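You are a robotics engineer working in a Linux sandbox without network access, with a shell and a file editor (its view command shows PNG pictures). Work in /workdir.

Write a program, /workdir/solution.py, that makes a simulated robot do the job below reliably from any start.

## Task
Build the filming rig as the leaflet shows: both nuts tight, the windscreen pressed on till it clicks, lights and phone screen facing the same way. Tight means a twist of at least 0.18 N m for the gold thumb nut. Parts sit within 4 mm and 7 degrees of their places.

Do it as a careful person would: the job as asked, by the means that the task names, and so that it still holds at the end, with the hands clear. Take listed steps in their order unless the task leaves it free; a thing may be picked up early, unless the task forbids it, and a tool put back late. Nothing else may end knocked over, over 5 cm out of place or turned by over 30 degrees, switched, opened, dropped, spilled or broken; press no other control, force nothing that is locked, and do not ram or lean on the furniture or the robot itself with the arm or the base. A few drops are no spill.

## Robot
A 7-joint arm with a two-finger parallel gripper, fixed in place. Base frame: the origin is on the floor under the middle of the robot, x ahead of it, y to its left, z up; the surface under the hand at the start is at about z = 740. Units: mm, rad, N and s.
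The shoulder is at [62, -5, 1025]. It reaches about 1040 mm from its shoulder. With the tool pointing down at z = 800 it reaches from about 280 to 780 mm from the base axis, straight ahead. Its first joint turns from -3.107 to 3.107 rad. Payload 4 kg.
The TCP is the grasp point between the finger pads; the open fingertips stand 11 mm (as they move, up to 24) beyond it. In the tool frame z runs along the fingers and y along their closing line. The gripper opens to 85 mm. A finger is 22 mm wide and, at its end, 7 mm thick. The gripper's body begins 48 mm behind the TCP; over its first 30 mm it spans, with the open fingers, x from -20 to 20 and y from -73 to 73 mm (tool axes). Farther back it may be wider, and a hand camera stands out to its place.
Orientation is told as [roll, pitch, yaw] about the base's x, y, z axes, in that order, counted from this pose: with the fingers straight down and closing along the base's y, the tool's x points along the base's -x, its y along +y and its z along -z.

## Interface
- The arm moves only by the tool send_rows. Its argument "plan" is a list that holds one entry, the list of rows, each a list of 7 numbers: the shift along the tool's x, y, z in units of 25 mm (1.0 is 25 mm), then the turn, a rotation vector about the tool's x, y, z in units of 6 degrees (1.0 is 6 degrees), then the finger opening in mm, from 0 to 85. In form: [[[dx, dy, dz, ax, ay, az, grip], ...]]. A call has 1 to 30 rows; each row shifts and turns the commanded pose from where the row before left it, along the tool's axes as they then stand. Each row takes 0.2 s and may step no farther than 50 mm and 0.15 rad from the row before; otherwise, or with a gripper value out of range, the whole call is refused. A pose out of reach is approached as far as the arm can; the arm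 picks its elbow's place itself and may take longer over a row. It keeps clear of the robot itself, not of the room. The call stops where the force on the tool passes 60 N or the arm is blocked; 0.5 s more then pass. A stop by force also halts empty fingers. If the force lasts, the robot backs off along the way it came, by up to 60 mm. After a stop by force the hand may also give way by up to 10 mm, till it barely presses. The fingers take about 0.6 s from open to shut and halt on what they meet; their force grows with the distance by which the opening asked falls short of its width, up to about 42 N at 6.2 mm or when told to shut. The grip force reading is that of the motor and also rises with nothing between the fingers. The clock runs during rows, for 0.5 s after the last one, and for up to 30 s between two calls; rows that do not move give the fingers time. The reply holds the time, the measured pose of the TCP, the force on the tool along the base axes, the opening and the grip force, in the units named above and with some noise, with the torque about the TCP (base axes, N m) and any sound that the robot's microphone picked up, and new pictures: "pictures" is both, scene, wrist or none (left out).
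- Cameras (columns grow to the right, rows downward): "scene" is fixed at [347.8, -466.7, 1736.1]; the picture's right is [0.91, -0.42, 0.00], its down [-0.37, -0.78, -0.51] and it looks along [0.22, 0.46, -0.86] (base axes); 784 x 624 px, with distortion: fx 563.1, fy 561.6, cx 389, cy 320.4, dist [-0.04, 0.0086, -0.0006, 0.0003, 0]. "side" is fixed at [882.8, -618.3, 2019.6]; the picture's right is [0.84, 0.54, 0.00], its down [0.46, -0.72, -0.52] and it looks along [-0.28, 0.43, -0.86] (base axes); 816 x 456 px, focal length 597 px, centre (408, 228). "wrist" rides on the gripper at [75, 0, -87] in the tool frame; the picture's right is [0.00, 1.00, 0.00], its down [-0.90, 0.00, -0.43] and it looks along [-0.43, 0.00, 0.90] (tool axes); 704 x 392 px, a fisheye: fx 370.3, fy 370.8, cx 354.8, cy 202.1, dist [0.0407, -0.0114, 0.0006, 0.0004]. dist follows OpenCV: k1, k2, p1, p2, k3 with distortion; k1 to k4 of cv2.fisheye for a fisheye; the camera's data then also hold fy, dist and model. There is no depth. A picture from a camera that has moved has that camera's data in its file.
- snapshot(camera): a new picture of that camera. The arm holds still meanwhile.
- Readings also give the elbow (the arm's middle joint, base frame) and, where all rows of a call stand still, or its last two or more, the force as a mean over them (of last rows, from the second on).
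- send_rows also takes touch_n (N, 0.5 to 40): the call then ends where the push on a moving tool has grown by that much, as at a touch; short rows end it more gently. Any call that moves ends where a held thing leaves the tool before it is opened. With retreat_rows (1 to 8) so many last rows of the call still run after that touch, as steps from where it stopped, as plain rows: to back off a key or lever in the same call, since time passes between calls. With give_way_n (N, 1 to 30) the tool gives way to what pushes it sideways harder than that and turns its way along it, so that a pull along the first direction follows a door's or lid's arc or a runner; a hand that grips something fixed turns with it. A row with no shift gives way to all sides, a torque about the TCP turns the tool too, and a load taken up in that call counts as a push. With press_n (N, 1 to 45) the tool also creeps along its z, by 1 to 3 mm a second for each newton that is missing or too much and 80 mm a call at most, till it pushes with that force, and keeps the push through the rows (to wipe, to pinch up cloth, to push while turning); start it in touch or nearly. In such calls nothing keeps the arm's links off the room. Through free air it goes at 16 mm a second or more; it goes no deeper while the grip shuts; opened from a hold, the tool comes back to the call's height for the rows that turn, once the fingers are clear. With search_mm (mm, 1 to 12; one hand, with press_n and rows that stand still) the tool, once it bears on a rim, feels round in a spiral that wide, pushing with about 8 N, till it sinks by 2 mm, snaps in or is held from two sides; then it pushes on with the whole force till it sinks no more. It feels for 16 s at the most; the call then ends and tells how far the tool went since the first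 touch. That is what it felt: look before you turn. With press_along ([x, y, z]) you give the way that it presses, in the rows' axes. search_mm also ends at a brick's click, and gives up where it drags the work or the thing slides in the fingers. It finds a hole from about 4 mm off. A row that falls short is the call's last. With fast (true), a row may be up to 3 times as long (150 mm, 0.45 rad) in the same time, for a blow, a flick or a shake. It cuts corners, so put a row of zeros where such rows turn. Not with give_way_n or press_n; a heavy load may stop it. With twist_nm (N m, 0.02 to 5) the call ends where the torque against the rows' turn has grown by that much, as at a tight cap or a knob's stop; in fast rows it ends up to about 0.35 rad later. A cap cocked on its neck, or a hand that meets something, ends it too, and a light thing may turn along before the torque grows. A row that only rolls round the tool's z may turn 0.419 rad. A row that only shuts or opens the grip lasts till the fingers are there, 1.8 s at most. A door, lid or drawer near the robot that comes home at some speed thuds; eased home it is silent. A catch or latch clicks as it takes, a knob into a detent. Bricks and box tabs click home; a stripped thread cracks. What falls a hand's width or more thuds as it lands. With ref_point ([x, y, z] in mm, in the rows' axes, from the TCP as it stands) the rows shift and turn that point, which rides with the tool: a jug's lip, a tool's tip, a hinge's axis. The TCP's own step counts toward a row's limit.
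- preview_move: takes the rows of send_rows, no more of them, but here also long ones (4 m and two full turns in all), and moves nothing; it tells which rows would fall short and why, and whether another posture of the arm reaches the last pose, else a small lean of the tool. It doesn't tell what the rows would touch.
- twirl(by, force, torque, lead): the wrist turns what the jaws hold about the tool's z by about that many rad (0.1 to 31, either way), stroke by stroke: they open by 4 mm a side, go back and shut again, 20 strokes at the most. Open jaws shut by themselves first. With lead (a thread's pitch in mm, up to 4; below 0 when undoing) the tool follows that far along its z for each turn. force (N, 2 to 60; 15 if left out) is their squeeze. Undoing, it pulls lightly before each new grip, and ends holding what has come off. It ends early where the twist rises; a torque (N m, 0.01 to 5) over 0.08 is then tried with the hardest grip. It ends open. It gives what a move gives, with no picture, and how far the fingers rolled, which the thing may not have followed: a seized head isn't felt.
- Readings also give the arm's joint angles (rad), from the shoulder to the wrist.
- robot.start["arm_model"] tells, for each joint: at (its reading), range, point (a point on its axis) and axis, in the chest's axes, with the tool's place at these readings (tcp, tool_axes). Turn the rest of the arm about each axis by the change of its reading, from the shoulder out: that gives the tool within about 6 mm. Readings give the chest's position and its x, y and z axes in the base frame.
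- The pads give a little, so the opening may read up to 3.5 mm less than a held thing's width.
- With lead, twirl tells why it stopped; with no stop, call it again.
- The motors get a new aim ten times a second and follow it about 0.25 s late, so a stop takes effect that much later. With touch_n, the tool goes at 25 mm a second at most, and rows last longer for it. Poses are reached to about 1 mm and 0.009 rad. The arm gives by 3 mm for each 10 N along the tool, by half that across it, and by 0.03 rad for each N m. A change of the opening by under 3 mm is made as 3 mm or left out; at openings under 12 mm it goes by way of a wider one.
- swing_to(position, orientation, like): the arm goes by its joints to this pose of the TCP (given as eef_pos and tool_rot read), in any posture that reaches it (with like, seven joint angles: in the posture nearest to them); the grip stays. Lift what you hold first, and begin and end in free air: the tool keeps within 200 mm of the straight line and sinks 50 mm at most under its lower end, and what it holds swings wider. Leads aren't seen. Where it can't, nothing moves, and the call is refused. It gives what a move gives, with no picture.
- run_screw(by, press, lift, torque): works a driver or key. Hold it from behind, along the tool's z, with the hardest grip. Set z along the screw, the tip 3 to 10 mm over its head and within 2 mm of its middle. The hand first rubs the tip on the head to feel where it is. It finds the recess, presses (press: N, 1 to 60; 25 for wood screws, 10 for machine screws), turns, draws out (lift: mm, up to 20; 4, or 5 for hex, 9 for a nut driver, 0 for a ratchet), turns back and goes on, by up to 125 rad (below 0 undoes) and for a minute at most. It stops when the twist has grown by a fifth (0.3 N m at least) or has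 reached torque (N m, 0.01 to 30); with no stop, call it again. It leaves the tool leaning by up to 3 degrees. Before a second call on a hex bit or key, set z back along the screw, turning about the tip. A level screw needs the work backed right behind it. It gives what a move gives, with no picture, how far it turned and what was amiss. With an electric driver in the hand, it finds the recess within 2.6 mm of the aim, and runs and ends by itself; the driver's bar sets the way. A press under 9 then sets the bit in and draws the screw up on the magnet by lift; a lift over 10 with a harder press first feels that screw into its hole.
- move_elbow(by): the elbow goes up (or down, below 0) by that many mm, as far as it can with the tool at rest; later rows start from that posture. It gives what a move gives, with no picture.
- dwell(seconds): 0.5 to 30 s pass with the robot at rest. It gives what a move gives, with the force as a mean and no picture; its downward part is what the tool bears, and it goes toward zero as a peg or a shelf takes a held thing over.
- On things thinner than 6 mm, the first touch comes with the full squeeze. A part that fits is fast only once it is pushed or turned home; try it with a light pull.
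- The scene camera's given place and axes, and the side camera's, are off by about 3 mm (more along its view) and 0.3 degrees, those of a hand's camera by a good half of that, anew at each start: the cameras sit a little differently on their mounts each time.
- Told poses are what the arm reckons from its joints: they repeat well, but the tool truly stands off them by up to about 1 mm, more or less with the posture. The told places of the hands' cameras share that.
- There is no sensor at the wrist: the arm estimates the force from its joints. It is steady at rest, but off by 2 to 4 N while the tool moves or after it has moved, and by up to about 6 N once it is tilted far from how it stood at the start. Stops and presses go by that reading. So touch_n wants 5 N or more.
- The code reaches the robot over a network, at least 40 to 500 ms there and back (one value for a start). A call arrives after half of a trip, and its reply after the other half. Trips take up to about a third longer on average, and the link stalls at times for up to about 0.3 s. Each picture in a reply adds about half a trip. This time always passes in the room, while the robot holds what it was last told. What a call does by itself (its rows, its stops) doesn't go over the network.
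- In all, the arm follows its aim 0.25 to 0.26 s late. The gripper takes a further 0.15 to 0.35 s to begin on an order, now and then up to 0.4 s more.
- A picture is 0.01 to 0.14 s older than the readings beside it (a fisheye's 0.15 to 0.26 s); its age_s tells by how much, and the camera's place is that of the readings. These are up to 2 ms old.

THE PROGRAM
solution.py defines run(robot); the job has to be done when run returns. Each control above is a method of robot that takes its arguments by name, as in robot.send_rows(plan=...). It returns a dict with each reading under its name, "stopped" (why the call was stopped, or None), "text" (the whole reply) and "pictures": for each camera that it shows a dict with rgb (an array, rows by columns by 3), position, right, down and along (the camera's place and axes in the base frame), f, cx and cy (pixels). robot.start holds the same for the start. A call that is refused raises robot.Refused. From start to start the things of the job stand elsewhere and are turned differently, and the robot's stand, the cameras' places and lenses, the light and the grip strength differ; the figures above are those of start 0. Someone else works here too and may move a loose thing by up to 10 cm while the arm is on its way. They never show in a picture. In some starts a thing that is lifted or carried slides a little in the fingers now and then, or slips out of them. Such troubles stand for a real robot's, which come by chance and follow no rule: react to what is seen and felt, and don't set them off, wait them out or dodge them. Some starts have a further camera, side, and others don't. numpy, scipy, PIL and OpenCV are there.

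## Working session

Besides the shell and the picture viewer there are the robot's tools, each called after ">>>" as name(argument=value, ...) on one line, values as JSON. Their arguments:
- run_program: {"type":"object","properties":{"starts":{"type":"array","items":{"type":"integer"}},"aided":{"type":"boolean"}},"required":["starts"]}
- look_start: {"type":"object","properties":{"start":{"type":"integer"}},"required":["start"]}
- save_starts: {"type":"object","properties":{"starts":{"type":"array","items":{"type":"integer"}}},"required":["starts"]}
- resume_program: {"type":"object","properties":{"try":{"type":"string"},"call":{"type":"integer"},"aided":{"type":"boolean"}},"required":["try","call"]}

Start 0 reads:
time: 0.0
eef_pos: [392.3, 239.4, 1100.7]
tool_rot: [0.0, 0.002, 0.0]
ft_force: [0.0, 0.0, 0.0]
ft_torque: [0.0, 0.0, 0.0]
grip_width: 85.2
grip_force: 0.1
joint angles: [0.319, 0.258, -0.408, 1.405, 0.101, 1.501, 2.419]
elbow: [161.9, 26.8, 1432.0]
chest position: [-0.1, 0.0, 1024.9]
chest axes: [[1.0, 0.0, 0.0], [0.0, 1.0, 0.0], [0.0, 0.0, 1.0]]
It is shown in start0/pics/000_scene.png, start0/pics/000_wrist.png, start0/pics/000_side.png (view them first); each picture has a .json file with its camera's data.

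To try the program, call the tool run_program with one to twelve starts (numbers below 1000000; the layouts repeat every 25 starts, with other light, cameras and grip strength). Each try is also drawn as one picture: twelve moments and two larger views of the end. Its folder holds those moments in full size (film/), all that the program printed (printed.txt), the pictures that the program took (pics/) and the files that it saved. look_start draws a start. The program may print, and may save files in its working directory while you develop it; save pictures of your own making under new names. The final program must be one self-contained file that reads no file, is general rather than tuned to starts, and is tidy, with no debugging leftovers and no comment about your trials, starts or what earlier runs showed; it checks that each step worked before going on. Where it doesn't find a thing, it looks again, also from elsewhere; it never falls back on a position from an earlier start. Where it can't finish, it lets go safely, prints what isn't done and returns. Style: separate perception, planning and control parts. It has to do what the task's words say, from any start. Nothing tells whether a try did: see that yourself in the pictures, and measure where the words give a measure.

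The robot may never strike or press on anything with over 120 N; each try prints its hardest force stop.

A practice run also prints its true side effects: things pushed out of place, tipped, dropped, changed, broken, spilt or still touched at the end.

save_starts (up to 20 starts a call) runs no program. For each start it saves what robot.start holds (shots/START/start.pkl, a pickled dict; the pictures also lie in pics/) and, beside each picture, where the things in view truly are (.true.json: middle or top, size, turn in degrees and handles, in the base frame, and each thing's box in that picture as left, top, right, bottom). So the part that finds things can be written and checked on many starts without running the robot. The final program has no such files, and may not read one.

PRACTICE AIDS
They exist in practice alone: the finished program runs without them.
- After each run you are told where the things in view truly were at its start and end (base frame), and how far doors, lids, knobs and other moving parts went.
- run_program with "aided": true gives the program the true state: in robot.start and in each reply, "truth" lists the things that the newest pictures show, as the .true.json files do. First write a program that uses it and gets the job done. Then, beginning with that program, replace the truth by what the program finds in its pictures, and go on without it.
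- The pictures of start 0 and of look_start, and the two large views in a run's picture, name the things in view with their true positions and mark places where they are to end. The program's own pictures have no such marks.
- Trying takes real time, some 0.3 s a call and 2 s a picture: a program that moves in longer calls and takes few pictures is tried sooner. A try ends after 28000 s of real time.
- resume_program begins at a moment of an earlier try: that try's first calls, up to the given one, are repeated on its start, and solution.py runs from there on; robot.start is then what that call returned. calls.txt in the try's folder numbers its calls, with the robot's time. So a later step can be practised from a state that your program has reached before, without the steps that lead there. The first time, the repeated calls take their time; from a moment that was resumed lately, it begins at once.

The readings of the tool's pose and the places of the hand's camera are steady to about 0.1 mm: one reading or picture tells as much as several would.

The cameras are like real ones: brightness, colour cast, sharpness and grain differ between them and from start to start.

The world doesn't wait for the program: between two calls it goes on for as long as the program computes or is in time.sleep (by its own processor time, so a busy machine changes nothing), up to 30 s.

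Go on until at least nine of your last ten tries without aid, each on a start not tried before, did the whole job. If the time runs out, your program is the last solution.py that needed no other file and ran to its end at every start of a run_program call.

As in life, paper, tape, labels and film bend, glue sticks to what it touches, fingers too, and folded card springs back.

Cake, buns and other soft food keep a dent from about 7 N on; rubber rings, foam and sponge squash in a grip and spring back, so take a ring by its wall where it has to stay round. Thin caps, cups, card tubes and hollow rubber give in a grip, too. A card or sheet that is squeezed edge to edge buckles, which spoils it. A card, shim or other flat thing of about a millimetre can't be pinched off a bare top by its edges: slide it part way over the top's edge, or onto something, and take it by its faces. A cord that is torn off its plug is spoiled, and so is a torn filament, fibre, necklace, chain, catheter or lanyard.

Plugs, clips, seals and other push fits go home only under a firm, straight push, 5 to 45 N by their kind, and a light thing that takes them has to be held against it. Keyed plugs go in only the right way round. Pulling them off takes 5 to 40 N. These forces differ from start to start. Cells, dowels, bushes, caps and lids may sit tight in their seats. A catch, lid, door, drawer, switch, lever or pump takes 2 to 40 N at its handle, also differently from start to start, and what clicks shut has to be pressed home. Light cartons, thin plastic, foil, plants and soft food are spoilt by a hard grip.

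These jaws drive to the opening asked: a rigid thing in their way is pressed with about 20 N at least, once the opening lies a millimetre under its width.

```bash
cd /workdir && ls -laR . | head -50 && cat start0/pics/*.json; nproc; free -g; python3 -V
```

```text
.:
total 16
drwxr-xr-x  4 agent agent 4096 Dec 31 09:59 .
drwxr-xr-x 22 root  root  4096 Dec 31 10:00 ..
drwxr-xr-x  2 agent agent 4096 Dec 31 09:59 pics
drwxr-xr-x  3 agent agent 4096 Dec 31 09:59 start0

./pics:
total 8
drwxr-xr-x 2 agent agent 4096 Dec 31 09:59 .
drwxr-xr-x 4 agent agent 4096 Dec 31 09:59 ..

./start0:
total 12
drwxr-xr-x 3 agent agent 4096 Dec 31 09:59 .
drwxr-xr-x 4 agent agent 4096 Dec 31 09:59 ..
drwxr-xr-x 2 agent agent 4096 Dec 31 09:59 pics

./start0/pics:
total 1720
drwxr-xr-x 2 agent agent   4096 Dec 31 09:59 .
drwxr-xr-x 3 agent agent   4096 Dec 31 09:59 ..
-rw-r--r-- 1 agent agent    272 Jan  1  1970 000_scene.json
-rw-r--r-- 1 agent agent 758918 Jan  1  1970 000_scene.png
-rw-r--r-- 1 agent agent    195 Jan  1  1970 000_side.json
-rw-r--r-- 1 agent agent 591780 Jan  1  1970 000_side.png
-rw-r--r-- 1 agent agent    271 Jan  1  1970 000_wrist.json
-rw-r--r-- 1 agent agent 382742 Jan  1  1970 000_wrist.png
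{"position": [347.8, -466.7, 1736.1], "right": [0.9056, -0.4242, 0.0], "down": [-0.3657, -0.7806, -0.507], "along": [0.2151, 0.4591, -0.862], "f": 563.1, "cx": 389.0, "cy": 320.4, "fy": 561.6, "dist": [-0.04, 0.0086, -0.0006, 0.0003, 0], "model": "radial", "age_s": 0.081}{"position": [882.8, -618.3, 2019.6], "right": [0.8441, 0.5361, 0.0], "down": [0.4595, -0.7236, -0.515], "along": [-0.2761, 0.4348, -0.8572], "f": 597.1, "cx": 408.0, "cy": 228.0, "age_s": 0.116}{"position": [317.7, 238.9, 1188.6], "right": [-0.0023, 1.0, -0.0016], "down": [0.9036, 0.0028, 0.4285], "along": [0.4285, -0.0004, -0.9036], "f": 370.3, "cx": 354.8, "cy": 202.1, "fy": 370.8, "dist": [0.0407, -0.0114, 0.0006, 0.0004], "model": "fisheye", "age_s": 0.228}2
               total        used        free      shared  buff/cache   available
Mem:               3           0           3           0           0           3
Swap:              0           0           0
Python 3.13.15
```

View /workdir/start0/pics/000_scene.png

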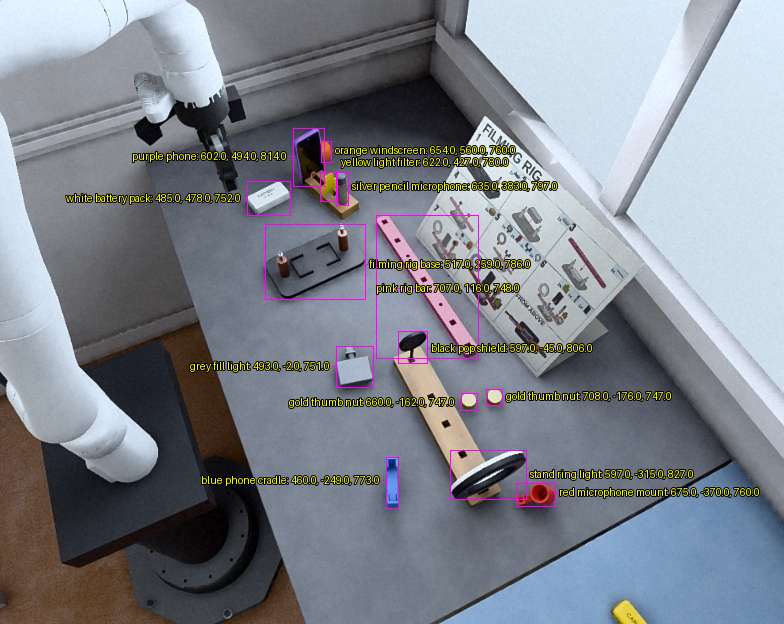

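View /workdir/start0/pics/000_wrist.png

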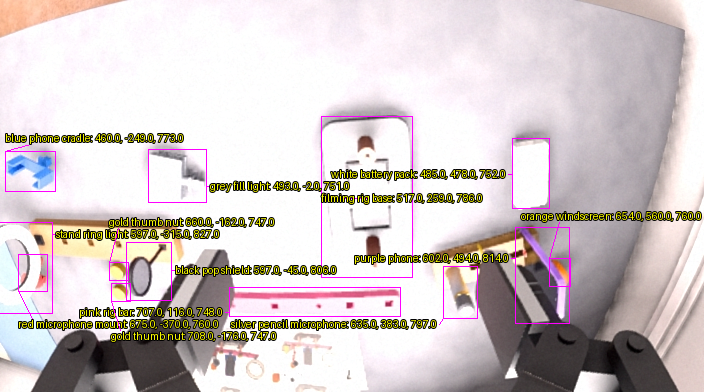

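View /workdir/start0/pics/000_side.png

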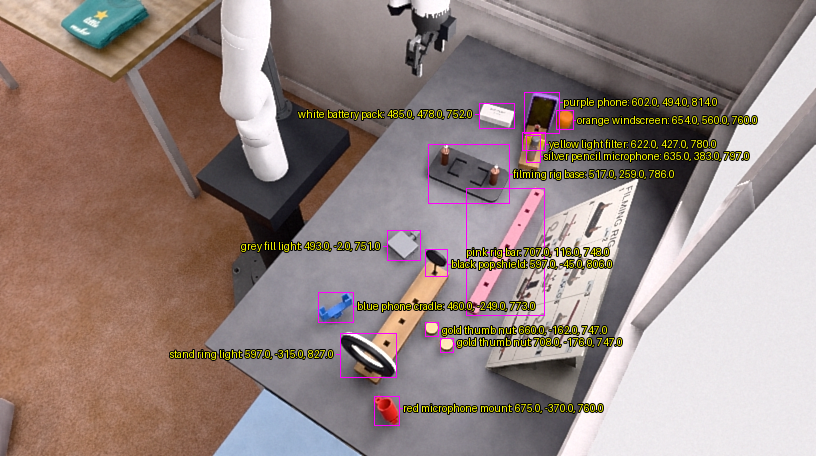

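>>> save_starts(starts=[0,1,2,3,4,5,6,7,8,9,10,11])

```text
shots/0: start.pkl, pics/000_scene.true.json, pics/000_wrist.true.json, pics/000_side.true.json
shots/1: start.pkl, pics/000_scene.true.json, pics/000_wrist.true.json, pics/000_side.true.json
shots/2: start.pkl, pics/000_scene.true.json, pics/000_wrist.true.json, pics/000_side.true.json
shots/3: start.pkl, pics/000_scene.true.json, pics/000_wrist.true.json, pics/000_side.true.json
shots/4: start.pkl, pics/000_scene.true.json, pics/000_wrist.true.json, pics/000_side.true.json
shots/5: start.pkl, pics/000_scene.true.json, pics/000_wrist.true.json, pics/000_side.true.json
shots/6: start.pkl, pics/000_scene.true.json, pics/000_wrist.true.json, pics/000_side.true.json
shots/7: start.pkl, pics/000_scene.true.json, pics/000_wrist.true.json, pics/000_side.true.json
shots/8: start.pkl, pics/000_scene.true.json, pics/000_wrist.true.json, pics/000_side.true.json
shots/9: start.pkl, pics/000_scene.true.json, pics/000_wrist.true.json, pics/000_side.true.json
shots/10: start.pkl, pics/000_scene.true.json, pics/000_wrist.true.json, pics/000_side.true.json
shots/11: start.pkl, pics/000_scene.true.json, pics/000_wrist.true.json, pics/000_side.true.json
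```

```bash
cd /workdir && ls -R shots/0 shots/1 && cat shots/0/pics/000_scene.true.json; echo; python3 -c "
import pickle
d=pickle.load(open('shots/0/start.pkl','rb'))
for k,v in d.items():
    if k!='pictures': print(k,':',v)
for k,v in d['pictures'].items():
    print(k,{a:(b if a!='rgb' else b.shape) for a,b in v.items()})
"; pip list 2>/dev/null; which gcc g++ cc clang
```

```text
shots/0:
pics
start.pkl

shots/0/pics:
000_scene.json
000_scene.png
000_scene.true.json
000_side.json
000_side.png
000_side.true.json
000_wrist.json
000_wrist.png
000_wrist.true.json

shots/1:
pics
start.pkl

shots/1/pics:
000_scene.json
000_scene.png
000_scene.true.json
000_side.json
000_side.png
000_side.true.json
000_wrist.json
000_wrist.png
000_wrist.true.json
{"time_s": 0.0, "things": [{"name": "filming rig base", "centre": [517.0, 259.0, 786.0], "size": [200.0, 110.0, 91.0], "yaw": -175.0, "tilt": 0, "foot_top_z": [740.0, 831.0], "box": [265, 224, 365, 299]}, {"name": "white battery pack", "centre": [485.0, 478.0, 752.0], "size": [90.0, 46.0, 24.0], "yaw": 11.0, "tilt": 0, "foot_top_z": [740.0, 764.0], "box": [247, 181, 290, 215]}, {"name": "pink rig bar", "centre": [707.0, 116.0, 748.0], "size": [390.0, 30.0, 16.0], "yaw": -87.0, "tilt": 0, "foot_top_z": [740.0, 756.0], "box": [376, 215, 478, 358]}, {"name": "stand ring light", "centre": [597.0, -315.0, 827.0], "size": [130.0, 20.0, 161.0], "yaw": -180.0, "tilt": 0, "foot_top_z": [747.0, 908.0], "box": [450, 450, 526, 499]}, {"name": "blue phone cradle", "centre": [460.0, -249.0, 773.0], "size": [77.0, 20.0, 67.0], "yaw": 67.0, "tilt": 0, "foot_top_z": [740.0, 807.0], "box": [386, 457, 398, 508]}, {"name": "grey fill light", "centre": [493.0, -2.0, 751.0], "size": [62.0, 22.0, 81.0], "yaw": -13.0, "tilt": 90, "foot_top_z": [740.0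, 761.0], "box": [336, 346, 373, 387]}, {"name": "red microphone mount", "centre": [675.0, -370.0, 760.0], "size": [32.0, 64.0, 61.0], "yaw": -107.0, "tilt": 32, "foot_top_z": [717.0, 802.0], "box": [516, 483, 555, 506]}, {"name": "black pop shield", "centre": [597.0, -45.0, 806.0], "size": [54.0, 12.0, 117.0], "yaw": -180.0, "tilt": 0, "foot_top_z": [748.0, 865.0], "box": [398, 331, 427, 363]}, {"name": "purple phone", "centre": [602.0, 494.0, 814.0], "size": [68.0, 9.0, 136.0], "yaw": 17.0, "tilt": 0, "foot_top_z": [746.0, 882.0], "box": [293, 128, 324, 186]}, {"name": "yellow light filter", "centre": [622.0, 427.0, 780.0], "size": [54.0, 3.0, 68.0], "yaw": 17.0, "tilt": 0, "foot_top_z": [746.0, 814.0], "box": [320, 172, 337, 201]}, {"name": "silver pencil microphone", "centre": [635.0, 383.0, 797.0], "size": [22.0, 22.0, 102.0], "yaw": 17.0, "tilt": 0, "foot_top_z": [746.0, 848.0], "box": [336, 172, 348, 205]}, {"name": "gold thumb nut", "centre": [660.0, -162.0, 747.0], "size": [28.0, 28.0, 15.0], "yaw": 88.0, "tilt": 0, "foot_top_z": [740.0, 755.0], "box": [461, 393, 477, 410]}, {"name": "gold thumb nut", "centre": [708.0, -176.0, 747.0], "size": [28.0, 28.0, 15.0], "yaw": -169.0, "tilt": 0, "foot_top_z": [740.0, 755.0], "box": [486, 389, 502, 405]}, {"name": "orange windscreen", "centre": [654.0, 560.0, 760.0], "size": [40.0, 40.0, 40.0], "yaw": -175.0, "tilt": 0, "foot_top_z": [740.0, 780.0], "box": [321, 141, 331, 162]}]}
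stopped : None
text : time: 0.0
eef_pos: [392.3, 239.4, 1100.7]
tool_rot: [0.0, 0.002, 0.0]
ft_force: [0.0, 0.0, 0.0]
ft_torque: [0.0, 0.0, 0.0]
grip_width: 85.2
grip_force: 0.1
joint angles: [0.319, 0.258, -0.408, 1.405, 0.101, 1.501, 2.419]
elbow: [161.9, 26.8, 1432.0]
chest position: [-0.1, 0.0, 1024.9]
chest axes: [[1.0, 0.0, 0.0], [0.0, 1.0, 0.0], [0.0, 0.0, 1.0]]
time : 0.0
eef_pos : [392.3, 239.4, 1100.7]
tool_rot : [0.0, 0.002, 0.0]
ft_force : [0.0, 0.0, 0.0]
ft_torque : [0.0, 0.0, 0.0]
grip_width : 85.2
grip_force : 0.1
joint angles : [0.319, 0.258, -0.408, 1.405, 0.101, 1.501, 2.419]
elbow : [161.9, 26.8, 1432.0]
chest position : [-0.1, 0.0, 1024.9]
chest axes : [[1.0, 0.0, 0.0], [0.0, 1.0, 0.0], [0.0, 0.0, 1.0]]
arm_model : {'at': [0.31852, 0.25866, -0.40858, 1.40482, 0.1021, 1.50029, 2.41955], 'range': [[-3.05433, 3.05433], [-2.19911, 2.19911], [-3.05433, 3.05433], [0.03491, 2.53073], [-3.05433, 3.05433], [-2.04204, 2.04204], [-3.05433, 3.05433]], 'point': [[60.0, 0.0, -128.4], [61.7, -5.1, 0.0], [114.8, 5.7, 203.4], [161.7, 27.3, 407.4], [313.6, 169.6, 393.1], [392.7, 239.5, 385.5], [392.5, 239.5, 218.1]], 'axis': [[0.0, 0.0, 1.0], [-0.3132, 0.9497, 0.0], [-0.2429, -0.0801, -0.9667], [-0.6522, 0.7512, 0.1016], [-0.7484, -0.6594, 0.0717], [-0.6611, 0.7503, 0.0], [0.0009, 0.0008, 1.0]], 'slides': [False, False, False, False, False, False, False], 'tcp': [392.3, 239.4, 76.0], 'tool_axes': [[-1.0, -0.0003, 0.0009], [-0.0003, 1.0, -0.0008], [-0.0009, -0.0008, -1.0]]}
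scene {'position': array([ 347.8, -466.7, 1736.1]), 'right': array([ 0.9056, -0.4242,  0.    ]), 'down': array([-0.3657, -0.7806, -0.507 ]), 'along': array([ 0.2151,  0.4591, -0.862 ]), 'f': 563.1, 'cx': 389.0, 'cy': 320.4, 'fy': 561.6, 'dist': array([-0.04  ,  0.0086, -0.0006,  0.0003,  0.    ]), 'model': 'radial', 'age_s': 0.081, 'rgb': (624, 784, 3)}
wrist {'position': array([ 317.7,  238.9, 1188.6]), 'right': array([-0.0023,  1.    , -0.0016]), 'down': array([0.9036, 0.0028, 0.4285]), 'along': array([ 4.285e-01, -4.000e-04, -9.036e-01]), 'f': 370.3, 'cx': 354.8, 'cy': 202.1, 'fy': 370.8, 'dist': array([ 0.0407, -0.0114,  0.0006,  0.0004]), 'model': 'fisheye', 'age_s': 0.228, 'rgb': (392, 704, 3)}
side {'position': array([ 882.8, -618.3, 2019.6]), 'right': array([0.8441, 0.5361, 0.    ]), 'down': array([ 0.4595, -0.7236, -0.515 ]), 'along': array([-0.2761,  0.4348, -0.8572]), 'f': 597.1, 'cx': 408.0, 'cy': 228.0, 'age_s': 0.116, 'rgb': (456, 816, 3)}which: no gcc in (/usr/local/sbin:/usr/local/bin:/usr/sbin:/usr/bin:/sbin:/bin)
which: no g++ in (/usr/local/sbin:/usr/local/bin:/usr/sbin:/usr/bin:/sbin:/bin)
which: no cc in (/usr/local/sbin:/usr/local/bin:/usr/sbin:/usr/bin:/sbin:/bin)
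which: no clang in (/usr/local/sbin:/usr/local/bin:/usr/sbin:/usr/bin:/sbin:/bin)
```

>>> save_starts(starts=[12,13,14,15,16,17,18,19,20,21,22,23,24])

```text
shots/12: start.pkl, pics/000_scene.true.json, pics/000_wrist.true.json, pics/000_side.true.json
shots/13: start.pkl, pics/000_scene.true.json, pics/000_wrist.true.json, pics/000_side.true.json
shots/14: start.pkl, pics/000_scene.true.json, pics/000_wrist.true.json, pics/000_side.true.json
shots/15: start.pkl, pics/000_scene.true.json, pics/000_wrist.true.json, pics/000_side.true.json
shots/16: start.pkl, pics/000_scene.true.json, pics/000_wrist.true.json, pics/000_side.true.json
shots/17: start.pkl, pics/000_scene.true.json, pics/000_wrist.true.json, pics/000_side.true.json
shots/18: start.pkl, pics/000_scene.true.json, pics/000_wrist.true.json, pics/000_side.true.json
shots/19: start.pkl, pics/000_scene.true.json, pics/000_wrist.true.json, pics/000_side.true.json
shots/20: start.pkl, pics/000_scene.true.json, pics/000_wrist.true.json, pics/000_side.true.json
shots/21: start.pkl, pics/000_scene.true.json, pics/000_wrist.true.json, pics/000_side.true.json
shots/22: start.pkl, pics/000_scene.true.json, pics/000_wrist.true.json, pics/000_side.true.json
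shots/23: start.pkl, pics/000_scene.true.json, pics/000_wrist.true.json, pics/000_side.true.json
shots/24: start.pkl, pics/000_scene.true.json, pics/000_wrist.true.json, pics/000_side.true.json
```

```bash
cd /workdir && mkdir -p tmp && python3 -c "
import numpy, scipy, cv2, PIL
print(numpy.__version__, scipy.__version__, cv2.__version__, PIL.__version__)
import pkgutil
print([m.name for m in pkgutil.iter_modules() if 'site-packages' in str(m.module_finder)])
"
cat > tmp/tab.py <<'E'
import json,pickle,numpy as np
for s in range(25):
    d=pickle.load(open(f'shots/{s}/start.pkl','rb'))
    print('==',s,d['eef_pos'],d['tool_rot'],d['chest position'],list(d['pictures']),d['pictures']['scene']['position'],d['pictures']['scene']['rgb'].shape,d['pictures']['scene']['f'],d['pictures']['wrist']['rgb'].shape,d['pictures']['wrist']['f'], d['pictures']['side']['position'])
    T={}
    for c in ['scene','side','wrist']:
        for t in json.load(open(f'shots/{s}/pics/000_{c}.true.json'))['things']:
            T[(t['name'],tuple(t['centre']))]=t
    if s<6:
      for t in T.values():
        print('  ',t['name'],t['centre'],t['size'],t['yaw'],t['tilt'],t['foot_top_z'], {k:v for k,v in t.items() if k not in('name','centre','size','yaw','tilt','foot_top_z','box')} or '')
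E
python3 tmp/tab.py
```

```text
2.3.5 1.16.1 4.12.0 12.3.0
['OpenGL', 'PIL', 'absl', 'etils', 'fsspec', 'glfw', 'importlib_resources', 'mujoco', 'numpy', 'scipy', 'typing_extensions', 'zipp']
== 0 [392.3, 239.4, 1100.7] [0.0, 0.002, 0.0] [-0.1, 0.0, 1024.9] ['scene', 'wrist', 'side'] [ 347.8 -466.7 1736.1] (624, 784, 3) 563.1 (392, 704, 3) 370.3 [ 882.8 -618.3 2019.6]
   filming rig base [517.0, 259.0, 786.0] [200.0, 110.0, 91.0] -175.0 0 [740.0, 831.0] 
   white battery pack [485.0, 478.0, 752.0] [90.0, 46.0, 24.0] 11.0 0 [740.0, 764.0] 
   pink rig bar [707.0, 116.0, 748.0] [390.0, 30.0, 16.0] -87.0 0 [740.0, 756.0] 
   stand ring light [597.0, -315.0, 827.0] [130.0, 20.0, 161.0] -180.0 0 [747.0, 908.0] 
   blue phone cradle [460.0, -249.0, 773.0] [77.0, 20.0, 67.0] 67.0 0 [740.0, 807.0] 
   grey fill light [493.0, -2.0, 751.0] [62.0, 22.0, 81.0] -13.0 90 [740.0, 761.0] 
   red microphone mount [675.0, -370.0, 760.0] [32.0, 64.0, 61.0] -107.0 32 [717.0, 802.0] 
   black pop shield [597.0, -45.0, 806.0] [54.0, 12.0, 117.0] -180.0 0 [748.0, 865.0] 
   purple phone [602.0, 494.0, 814.0] [68.0, 9.0, 136.0] 17.0 0 [746.0, 882.0] 
   yellow light filter [622.0, 427.0, 780.0] [54.0, 3.0, 68.0] 17.0 0 [746.0, 814.0] 
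   silver pencil microphone [635.0, 383.0, 797.0] [22.0, 22.0, 102.0] 17.0 0 [746.0, 848.0] 
   gold thumb nut [660.0, -162.0, 747.0] [28.0, 28.0, 15.0] 88.0 0 [740.0, 755.0] 
   gold thumb nut [708.0, -176.0, 747.0] [28.0, 28.0, 15.0] -169.0 0 [740.0, 755.0] 
   orange windscreen [654.0, 560.0, 760.0] [40.0, 40.0, 40.0] -175.0 0 [740.0, 780.0] 
== 1 [448.8, -99.0, 1054.7] [-0.002, 0.0, -0.002] [0.1, 0.1, 1024.9] ['scene', 'wrist', 'side'] [ -231.5 -1001.2  1907.7] (624, 784, 3) 819.7 (392, 704, 3) 370.3 [ 859.1 -321.2 1676.8]
   filming rig base [562.0, 214.0, 786.0] [200.0, 110.0, 91.0] 79.0 0 [740.0, 831.0] 
   white battery pack [346.0, 356.0, 752.0] [90.0, 46.0, 24.0] 6.0 0 [740.0, 764.0] 
   pink rig bar [704.0, 388.0, 748.0] [390.0, 30.0, 16.0] 88.0 0 [740.0, 756.0] 
   stand ring light [634.0, -232.0, 827.0] [130.0, 20.0, 161.0] 169.0 0 [747.0, 908.0] 
   blue phone cradle [412.0, 28.0, 773.0] [77.0, 20.0, 67.0] 23.0 0 [740.0, 807.0] 
   grey fill light [396.0, -76.0, 751.0] [62.0, 22.0, 81.0] -84.0 90 [740.0, 761.0] 
   red microphone mount [570.0, -196.0, 760.0] [32.0, 64.0, 61.0] 84.0 32 [717.0, 802.0] 
   black pop shield [684.0, 33.0, 806.0] [54.0, 12.0, 117.0] 169.0 0 [748.0, 865.0] 
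   purple phone [617.0, 526.0, 814.0] [68.0, 9.0, 136.0] -16.0 0 [746.0, 882.0] 
   yellow light filter [598.0, 458.0, 780.0] [54.0, 3.0, 68.0] -16.0 0 [746.0, 814.0] 
   silver pencil microphone [585.0, 414.0, 797.0] [22.0, 22.0, 102.0] -16.0 0 [746.0, 848.0] 
   gold thumb nut [470.0, -238.0, 747.0] [28.0, 28.0, 15.0] 151.0 0 [740.0, 755.0] 
   gold thumb nut [447.0, 92.0, 747.0] [28.0, 28.0, 15.0] 158.0 0 [740.0, 755.0] 
   orange windscreen [475.0, 367.0, 760.0] [40.0, 40.0, 40.0] -14.0 0 [740.0, 780.0] 
   peg block [659.0, -99.0, 751.0] [310.0, 60.0, 22.0] -101.0 0 [740.0, 762.0] 
== 2 [476.7, -167.8, 1007.2] [0.0, 0.0, -0.002] [0.1, -0.1, 1024.7] ['scene', 'wrist', 'side'] [ 182.7  518.9 1687.1] (624, 784, 3) 609.1 (392, 704, 3) 370.3 [ 790.7  592.4 1687.1]
   filming rig base [560.0, 144.0, 786.0] [200.0, 110.0, 91.0] -83.0 0 [740.0, 831.0] 
   white battery pack [407.0, 218.0, 752.0] [90.0, 46.0, 24.0] -14.0 0 [740.0, 764.0] 
   pink rig bar [701.0, 116.0, 748.0] [390.0, 30.0, 16.0] -94.0 0 [740.0, 756.0] 
   stand ring light [597.0, -315.0, 827.0] [130.0, 20.0, 161.0] 180.0 0 [747.0, 908.0] 
   blue phone cradle [515.0, -98.0, 773.0] [77.0, 20.0, 67.0] 137.0 0 [740.0, 807.0] 
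   grey fill light [433.0, -22.0, 751.0] [62.0, 22.0, 81.0] -158.0 90 [740.0, 761.0] 
   red microphone mount [714.0, -150.0, 760.0] [32.0, 64.0, 61.0] -19.0 32 [717.0, 802.0] 
   black pop shield [597.0, -45.0, 806.0] [54.0, 12.0, 117.0] 180.0 0 [748.0, 865.0] 
   purple phone [584.0, 441.0, 814.0] [68.0, 9.0, 136.0] -4.0 0 [746.0, 882.0] 
   yellow light filter [580.0, 371.0, 780.0] [54.0, 3.0, 68.0] -4.0 0 [746.0, 814.0] 
   silver pencil microphone [577.0, 325.0, 797.0] [22.0, 22.0, 102.0] -4.0 0 [746.0, 848.0] 
   gold thumb nut [438.0, -128.0, 747.0] [28.0, 28.0, 15.0] 117.0 0 [740.0, 755.0] 
   gold thumb nut [429.0, 98.0, 747.0] [28.0, 28.0, 15.0] -155.0 0 [740.0, 755.0] 
   orange windscreen [576.0, 503.0, 760.0] [40.0, 40.0, 40.0] -78.0 0 [740.0, 780.0] 
   peg block [597.0, -180.0, 751.0] [310.0, 60.0, 22.0] -90.0 0 [740.0, 762.0] 
== 3 [459.3, -18.8, 1054.0] [0.002, 0.002, -0.002] [-0.0, -0.1, 1024.8] ['scene', 'wrist', 'side'] [ 870.   720.7 1719.8] (624, 784, 3) 575.9 (392, 704, 3) 370.3 [ 280.2  271.  1900.4]
   filming rig base [501.0, 262.0, 786.0] [200.0, 110.0, 91.0] -177.0 0 [740.0, 831.0] 
   white battery pack [502.0, 403.0, 752.0] [90.0, 46.0, 24.0] -175.0 0 [740.0, 764.0] 
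   pink rig bar [667.0, 197.0, 748.0] [390.0, 30.0, 16.0] -88.0 0 [740.0, 756.0] 
   stand ring light [590.0, -211.0, 827.0] [130.0, 20.0, 161.0] 180.0 0 [747.0, 908.0] 
   blue phone cradle [358.0, -21.0, 773.0] [77.0, 20.0, 67.0] 93.0 0 [740.0, 807.0] 
   grey fill light [466.0, -254.0, 771.0] [62.0, 22.0, 81.0] 64.0 90 [740.0, 802.0] 
   red microphone mount [685.0, -76.0, 760.0] [32.0, 64.0, 61.0] 163.0 32 [717.0, 802.0] 
   black pop shield [590.0, 59.0, 806.0] [54.0, 12.0, 117.0] 180.0 0 [748.0, 865.0] 
   purple phone [627.0, 590.0, 814.0] [68.0, 9.0, 136.0] -31.0 0 [746.0, 882.0] 
   yellow light filter [592.0, 529.0, 780.0] [54.0, 3.0, 68.0] -31.0 0 [746.0, 814.0] 
   silver pencil microphone [568.0, 490.0, 797.0] [22.0, 22.0, 102.0] -31.0 0 [746.0, 848.0] 
   gold thumb nut [568.0, 165.0, 747.0] [28.0, 28.0, 15.0] 135.0 0 [740.0, 755.0] 
   gold thumb nut [474.0, -79.0, 747.0] [28.0, 28.0, 15.0] 69.0 0 [740.0, 755.0] 
   orange windscreen [495.0, 729.0, 760.0] [40.0, 40.0, 40.0] 140.0 0 [740.0, 780.0] 
   peg block [590.0, -76.0, 751.0] [310.0, 60.0, 22.0] -90.0 0 [740.0, 762.0] 
== 4 [432.0, 157.7, 1050.6] [0.002, 0.0, 0.0] [0.1, -0.1, 1024.8] ['scene', 'wrist', 'side'] [ 402.5 -503.  1676.2] (624, 784, 3) 588.7 (392, 704, 3) 370.3 [ 160.   477.8 1676.2]
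   filming rig base [612.0, 135.0, 786.0] [200.0, 110.0, 91.0] -90.0 0 [740.0, 831.0] 
   white battery pack [484.0, 469.0, 752.0] [90.0, 46.0, 24.0] 13.0 0 [740.0, 764.0] 
   pink rig bar [467.0, 195.0, 748.0] [390.0, 30.0, 16.0] -104.0 0 [740.0, 756.0] 
   stand ring light [626.0, -345.0, 827.0] [130.0, 20.0, 161.0] 176.0 0 [747.0, 908.0] 
   blue phone cradle [487.0, -205.0, 773.0] [77.0, 20.0, 67.0] -109.0 0 [740.0, 807.0] 
   grey fill light [727.0, -140.0, 751.0] [62.0, 22.0, 81.0] 30.0 90 [740.0, 761.0] 
   red microphone mount [776.0, 46.0, 760.0] [32.0, 64.0, 61.0] 143.0 32 [717.0, 802.0] 
   black pop shield [645.0, -76.0, 806.0] [54.0, 12.0, 117.0] 176.0 0 [748.0, 865.0] 
   purple phone [591.0, 457.0, 814.0] [68.0, 9.0, 136.0] 25.0 0 [746.0, 882.0] 
   yellow light filter [620.0, 393.0, 780.0] [54.0, 3.0, 68.0] 25.0 0 [746.0, 814.0] 
   silver pencil microphone [639.0, 351.0, 797.0] [22.0, 22.0, 102.0] 25.0 0 [746.0, 848.0] 
   gold thumb nut [472.0, -45.0, 747.0] [28.0, 28.0, 15.0] 150.0 0 [740.0, 755.0] 
   gold thumb nut [707.0, 112.0, 747.0] [28.0, 28.0, 15.0] 33.0 0 [740.0, 755.0] 
   orange windscreen [830.0, 364.0, 760.0] [40.0, 40.0, 40.0] 74.0 0 [740.0, 780.0] 
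   slotted block [616.0, 401.0, 752.0] [162.0, 52.0, 24.0] 115.0 0 [740.0, 764.0] 
== 5 [506.7, -114.0, 1027.1] [0.0, 0.0, 0.0] [0.1, -0.0, 1024.9] ['scene', 'wrist', 'side'] [   64.4 -1085.   1664.8] (624, 784, 3) 819.7 (392, 704, 3) 370.3 [-106.7  516.2 1576.2]
   filming rig base [391.0, 215.0, 786.0] [200.0, 110.0, 91.0] -161.0 0 [740.0, 831.0] 
   white battery pack [683.0, 405.0, 752.0] [90.0, 46.0, 24.0] -75.0 0 [740.0, 764.0] 
   pink rig bar [658.0, 102.0, 748.0] [390.0, 30.0, 16.0] -94.0 0 [740.0, 756.0] 
   stand ring light [597.0, -415.0, 827.0] [130.0, 20.0, 161.0] 180.0 0 [747.0, 908.0] 
   blue phone cradle [340.0, -39.0, 773.0] [77.0, 20.0, 67.0] 70.0 0 [740.0, 807.0] 
   grey fill light [442.0, -429.0, 751.0] [62.0, 22.0, 81.0] 134.0 90 [740.0, 761.0] 
   red microphone mount [665.0, -252.0, 760.0] [32.0, 64.0, 61.0] -8.0 32 [717.0, 802.0] 
   black pop shield [597.0, -145.0, 806.0] [54.0, 12.0, 117.0] 180.0 0 [748.0, 865.0] 
   purple phone [574.0, 393.0, 814.0] [68.0, 9.0, 136.0] -8.0 0 [746.0, 882.0] 
   yellow light filter [564.0, 324.0, 780.0] [54.0, 3.0, 68.0] -8.0 0 [746.0, 814.0] 
   silver pencil microphone [558.0, 278.0, 797.0] [22.0, 22.0, 102.0] -8.0 0 [746.0, 848.0] 
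   gold thumb nut [458.0, 63.0, 747.0] [28.0, 28.0, 15.0] 67.0 0 [740.0, 755.0] 
   gold thumb nut [463.0, -20.0, 747.0] [28.0, 28.0, 15.0] -6.0 0 [740.0, 755.0] 
   orange windscreen [413.0, 353.0, 760.0] [40.0, 40.0, 40.0] -30.0 0 [740.0, 780.0] 
   peg block [597.0, -280.0, 751.0] [310.0, 60.0, 22.0] -90.0 0 [740.0, 762.0] 
   filming rig leaflet [851.0, 58.0, 873.0] [420.0, 193.0, 265.0] -79.0 0 [740.0, 1005.0] 
== 6 [345.6, 303.5, 1064.6] [0.0, 0.0, -0.002] [0.1, -0.2, 1024.8] ['scene', 'wrist', 'side'] [ -86.1 -750.8 1683.1] (624, 784, 3) 819.7 (392, 704, 3) 370.3 [ 681.3 -615.9 1573. ]
== 7 [421.8, -183.4, 1064.9] [0.0, 0.0, 0.0] [-0.1, -0.0, 1024.9] ['scene', 'wrist', 'side'] [ 837.7 -496.2 1621.9] (624, 784, 3) 585.9 (392, 704, 3) 370.3 [ 112.   464.4 2157.3]
== 8 [467.0, 321.0, 1021.6] [0.002, 0.0, -0.002] [-0.0, 0.0, 1024.7] ['scene', 'wrist', 'side'] [ 387.2 -589.3 1676.7] (624, 784, 3) 558.4 (392, 704, 3) 370.3 [-112.2 -951.  1590.8]
== 9 [507.6, -185.2, 1012.1] [0.0, 0.0, -0.001] [0.1, -0.1, 1024.8] ['scene', 'wrist', 'side'] [ -274.5 -1103.1  1726.7] (624, 784, 3) 819.7 (392, 704, 3) 370.3 [  65.  -630.2 1170.5]
== 10 [538.7, 74.2, 1017.6] [0.0, 0.0, -0.002] [0.0, -0.0, 1024.8] ['scene', 'wrist', 'side'] [  -7.6 -601.7 1475.8] (624, 784, 3) 819.7 (392, 704, 3) 370.3 [ -385.2 -1114.   1877.3]
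== 11 [357.3, -289.4, 1097.4] [0.002, -0.004, 0.0] [0.0, 0.0, 1024.8] ['scene', 'wrist', 'side'] [  79.5  596.7 1699.1] (624, 784, 3) 587.4 (392, 704, 3) 370.3 [ 593.7 -556.3 1699.1]
== 12 [316.3, 292.6, 1007.5] [0.0, 0.0, 0.004] [0.1, 0.0, 1024.7] ['scene', 'wrist', 'side'] [ 313.6 -728.4 1476.3] (624, 784, 3) 685.6 (392, 704, 3) 370.3 [  147.3 -1375.6  1821.2]
== 13 [457.3, -49.5, 1080.6] [0.0, -0.002, -0.002] [0.0, 0.1, 1024.8] ['scene', 'wrist', 'side'] [ 264.6  575.4 1696. ] (624, 784, 3) 559.8 (392, 704, 3) 370.3 [ 774.  -395.3 1675.4]
== 14 [441.2, -128.7, 1042.4] [0.0, 0.0, 0.0] [-0.1, -0.0, 1024.8] ['scene', 'wrist', 'side'] [  81.   465.5 1643.2] (624, 784, 3) 613.5 (392, 704, 3) 370.3 [ 701.3 -540.4 1643.2]
== 15 [388.5, -245.6, 1109.9] [0.0, 0.0, -0.002] [0.0, 0.1, 1024.8] ['scene', 'wrist', 'side'] [ -46.1 -475.5 1403.4] (624, 784, 3) 707.2 (392, 704, 3) 370.3 [ 822.6 -396.  1682.6]
== 16 [220.0, -403.7, 1061.8] [0.0, 0.0, 0.0] [-0.1, -0.0, 1024.8] ['scene', 'wrist', 'side'] [ -512.7 -1053.1  1705. ] (624, 784, 3) 819.7 (392, 704, 3) 370.3 [-1013.2  -728.9  1931.9]
== 17 [457.1, 294.4, 1048.9] [0.002, -0.002, -0.002] [0.0, 0.0, 1024.7] ['scene', 'wrist', 'side'] [ 141.4 -789.2 1449.5] (624, 784, 3) 819.7 (392, 704, 3) 370.3 [ -91.5  495.3 1603.5]
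== 18 [109.8, 446.3, 1022.0] [0.002, -0.002, 0.0] [-0.1, -0.1, 1024.8] ['scene', 'wrist', 'side'] [ 615.9 -739.3 2188. ] (624, 784, 3) 819.7 (392, 704, 3) 370.3 [ 504.  -241.1 1638.7]
== 19 [480.6, -58.5, 1069.3] [0.0, 0.0, 0.0] [0.1, 0.1, 1024.8] ['scene', 'wrist', 'side'] [  -15.7 -1149.3  1798.6] (624, 784, 3) 819.7 (392, 704, 3) 370.3 [ 1.5000e+00 -3.1930e+02  1.5352e+03]
== 20 [505.8, -94.6, 1005.1] [0.0, 0.002, -0.002] [0.1, 0.0, 1024.8] ['scene', 'wrist', 'side'] [ -17.2 -417.3 1570.4] (624, 784, 3) 675.1 (392, 704, 3) 370.3 [-443.7 -853.1 2011. ]
== 21 [450.2, 90.7, 1036.6] [-0.002, 0.0, -0.002] [-0.1, 0.1, 1024.9] ['scene', 'wrist', 'side'] [  78.3 -775.7 1938.6] (624, 784, 3) 819.7 (392, 704, 3) 370.3 [  31.2  574.6 1586.6]
== 22 [428.9, -225.6, 1085.4] [0.0, 0.0, 0.0] [-0.0, -0.0, 1024.9] ['scene', 'wrist', 'side'] [  44.4  541.5 1734.1] (624, 784, 3) 660.3 (392, 704, 3) 370.3 [ 320.  -711.2 2004.6]
== 23 [431.7, -159.0, 1057.3] [0.0, 0.002, 0.002] [0.1, 0.0, 1024.6] ['scene', 'wrist', 'side'] [ 570.9 -401.6 1711.4] (624, 784, 3) 592.4 (392, 704, 3) 370.3 [ 269.9  375.9 1908.6]
== 24 [419.7, -187.9, 1100.4] [0.0, 0.0, -0.002] [0.1, 0.2, 1024.9] ['scene', 'wrist', 'side'] [ 195.8  461.  1645.7] (624, 784, 3) 612.4 (392, 704, 3) 370.3 [  66.  -663.2 1434.4]
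```

```bash
cd /workdir && python3 -c "
from PIL import Image
im=Image.new('RGB',(784*2,624*2))
for i,s in enumerate([1,2,3,4]):
    im.paste(Image.open(f'shots/{s}/pics/000_scene.png'),(784*(i%2),624*(i//2)))
im.save('tmp/m.png')
"
```

```text
(no output)
```

View /workdir/tmp/m.png

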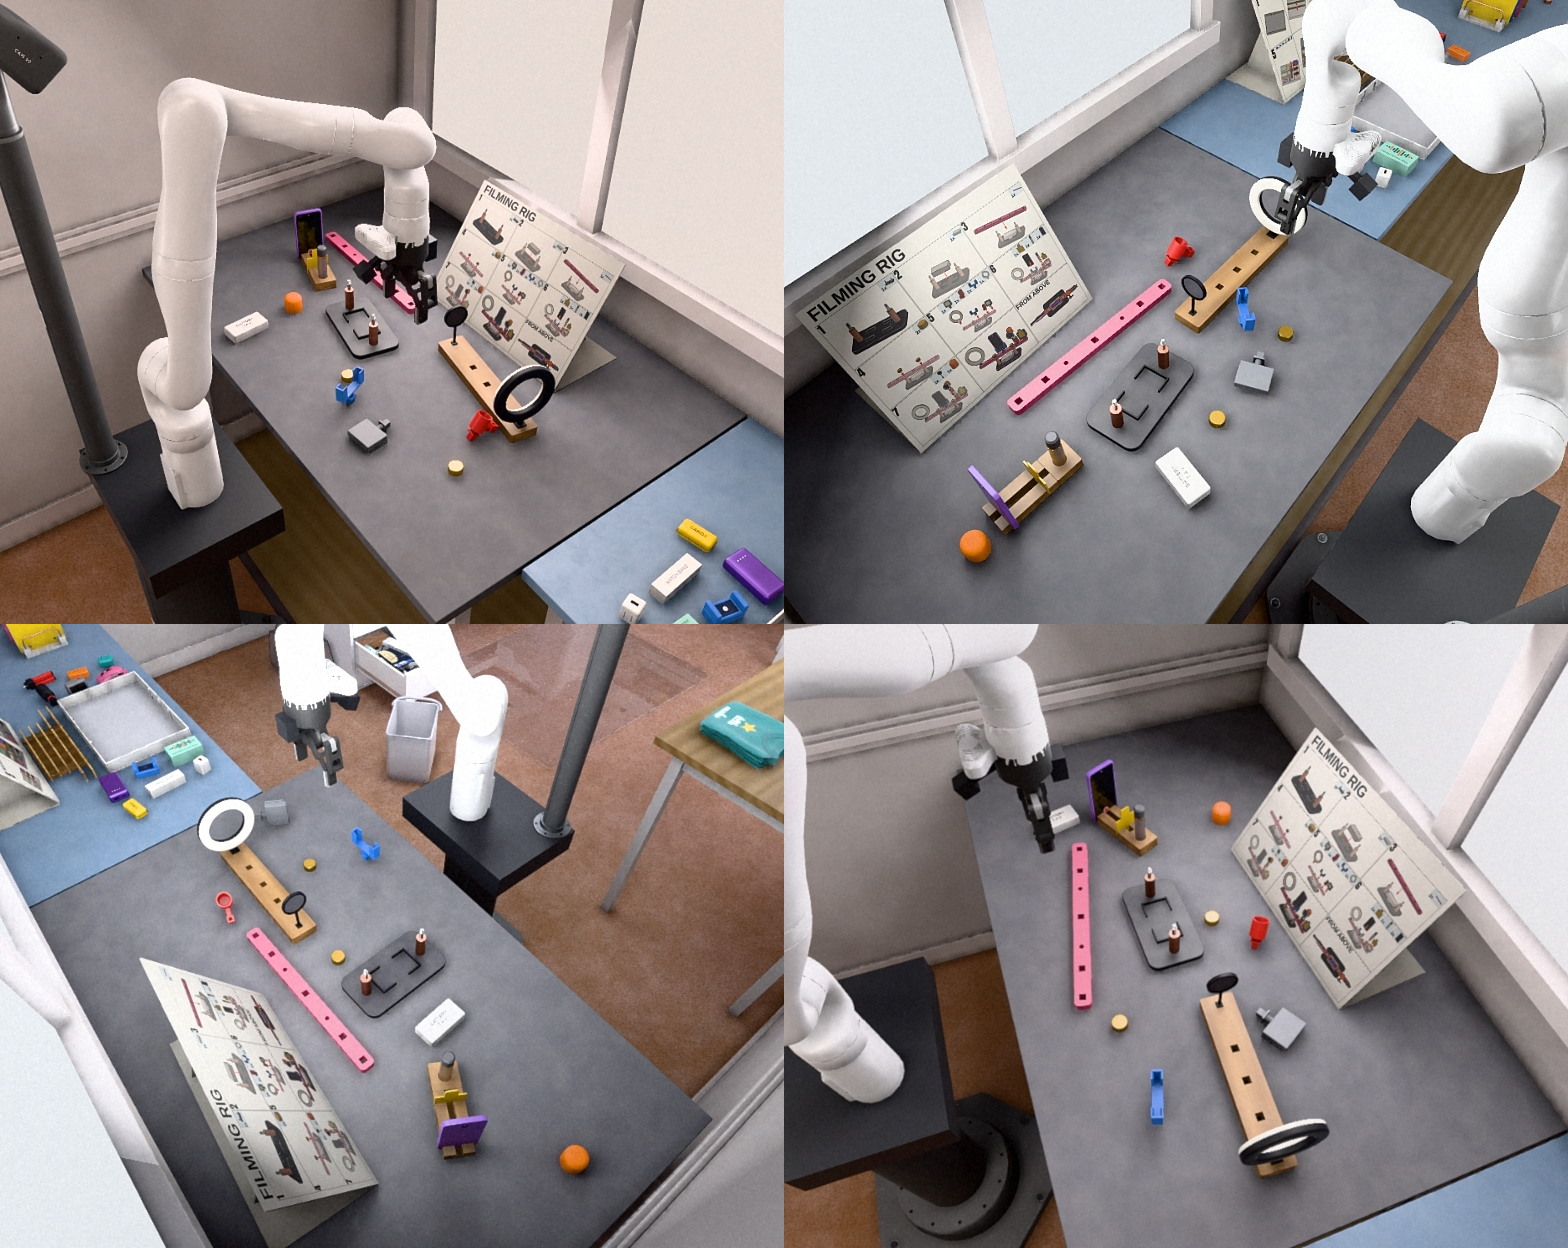

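```bash
mkdir -p /workdir/dev && cd /workdir && cat > dev/base.py <<'E'
import math, pickle, time
import numpy as np
import cv2
from scipy.spatial.transform import Rotation as Rot

R0 = np.diag([-1.0, 1.0, -1.0])
def rpy_to_R(rpy): return Rot.from_euler('xyz', rpy).as_matrix() @ R0
def R_to_rpy(R): return Rot.from_matrix(R @ R0.T).as_euler('xyz')
def Rz(a): return Rot.from_rotvec([0, 0, a]).as_matrix()
def Ry(a): return Rot.from_rotvec([0, a, 0]).as_matrix()
def Rx(a): return Rot.from_rotvec([a, 0, 0]).as_matrix()
def unit(v):
    v = np.asarray(v, float); return v / np.linalg.norm(v)
CAM_P = np.array([75.0, 0, -87.0])
CAM_R = np.array([[0, 1, 0], [-0.9036, 0, -0.4285], [-0.4285, 0, 0.9036]]).T  # columns right, down, along

def cam_pose(target, dist, az, el):
    """tool pose so that the camera looks at target; az: heading of view, el: downward angle"""
    al = np.array([math.cos(az) * math.cos(el), math.sin(az) * math.cos(el), -math.sin(el)])
    right = np.array([-math.sin(az), math.cos(az), 0])
    down = np.cross(al, right)
    Rc = np.stack([right, down, al], 1)
    R = Rc @ CAM_R.T
    u, _, vt = np.linalg.svd(R); R = u @ vt
    return np.asarray(target) - al * dist - R @ CAM_P, R

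class Arm:
    def __init__(s, robot):
        s.r = robot; s.last = robot.start; s.grip = 85.0; s.shots = []
        s.sync()
    def sync(s):
        s.p = np.array(s.last['eef_pos'], float); s.R = rpy_to_R(s.last['tool_rot'])
    def rows(s, p, R, step=40, ang=0.13, grip=None):
        g = s.grip if grip is None else grip
        rv = Rot.from_matrix(s.R.T @ R).as_rotvec()
        n = max(1, int(math.ceil(max(np.linalg.norm(p - s.p) / step, np.linalg.norm(rv) / ang))))
        out = []; Rc = s.R.copy(); d = (np.asarray(p) - s.p) / n
        for i in range(n):
            out.append([*(Rc.T @ d / 25), *(rv / n / math.radians(6)), g])
            Rc = Rc @ Rot.from_rotvec(rv / n).as_matrix()
        return [[float(x) for x in r] for r in out]
    def move(s, p, R=None, step=40, ang=0.13, grip=None, **kw):
        R = s.R if R is None else R
        p = np.asarray(p, float)
        if grip is not None: s.grip = grip
        rows = s.rows(p, R, step, ang)
        for i in range(0, len(rows), 30):
            s.last = s.r.send_rows(plan=[rows[i:i + 30]], **kw)
            if s.last['stopped']: break
        s.sync()
        print('move', np.round(p, 1), 'err', np.round(s.p - p, 2), np.round(Rot.from_matrix(s.R @ R.T).as_rotvec(), 4), s.last['stopped'], s.last['time'], s.last['ft_force'], s.last['grip_width'])
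        return s.last
    def snap(s, name='', cam='wrist'):
        r = s.r.snapshot(camera=cam)
        pic = r['pictures'][cam]
        pic = dict(pic); pic['name'] = name; pic['truth'] = r.get('truth'); pic['tcp'] = (s.p.copy(), s.R.copy()); pic['grip'] = s.last['grip_width']
        s.shots.append(pic)
        return pic
    def save(s, fn='shots.pkl'):
        pickle.dump(s.shots, open(fn, 'wb'))
E
cat > dev/e1.py <<'E'
def run(robot):
    a = Arm(robot)
    print(robot.start.keys())
    print([x for x in dir(robot) if not x.startswith('_')])
    for t in robot.start['truth']: print(t)
    c = np.array([851., 58, 873]); yaw = math.radians(-79)
    ex = np.array([math.cos(yaw), math.sin(yaw), 0]); n = np.array([-math.sin(yaw), math.cos(yaw), 0])
    az = math.atan2(n[1], n[0])
    a.move(a.p + [0, 0, 60])
    p, R = cam_pose(c, 420, az, math.radians(38))
    a.move(p, R); print(a.last['text']); a.snap()
    up = unit(n * 193 + np.array([0, 0, 265.]))
    for v in (95, 0, -95):
        for u in (-135, 0, 135):
            p, R = cam_pose(c + ex * u + up * (v + 25), 185, az, math.radians(38))
            a.move(p, R); a.snap()
    a.save()
E
cat dev/base.py dev/e1.py > solution.py
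```

```text
(no output)
```

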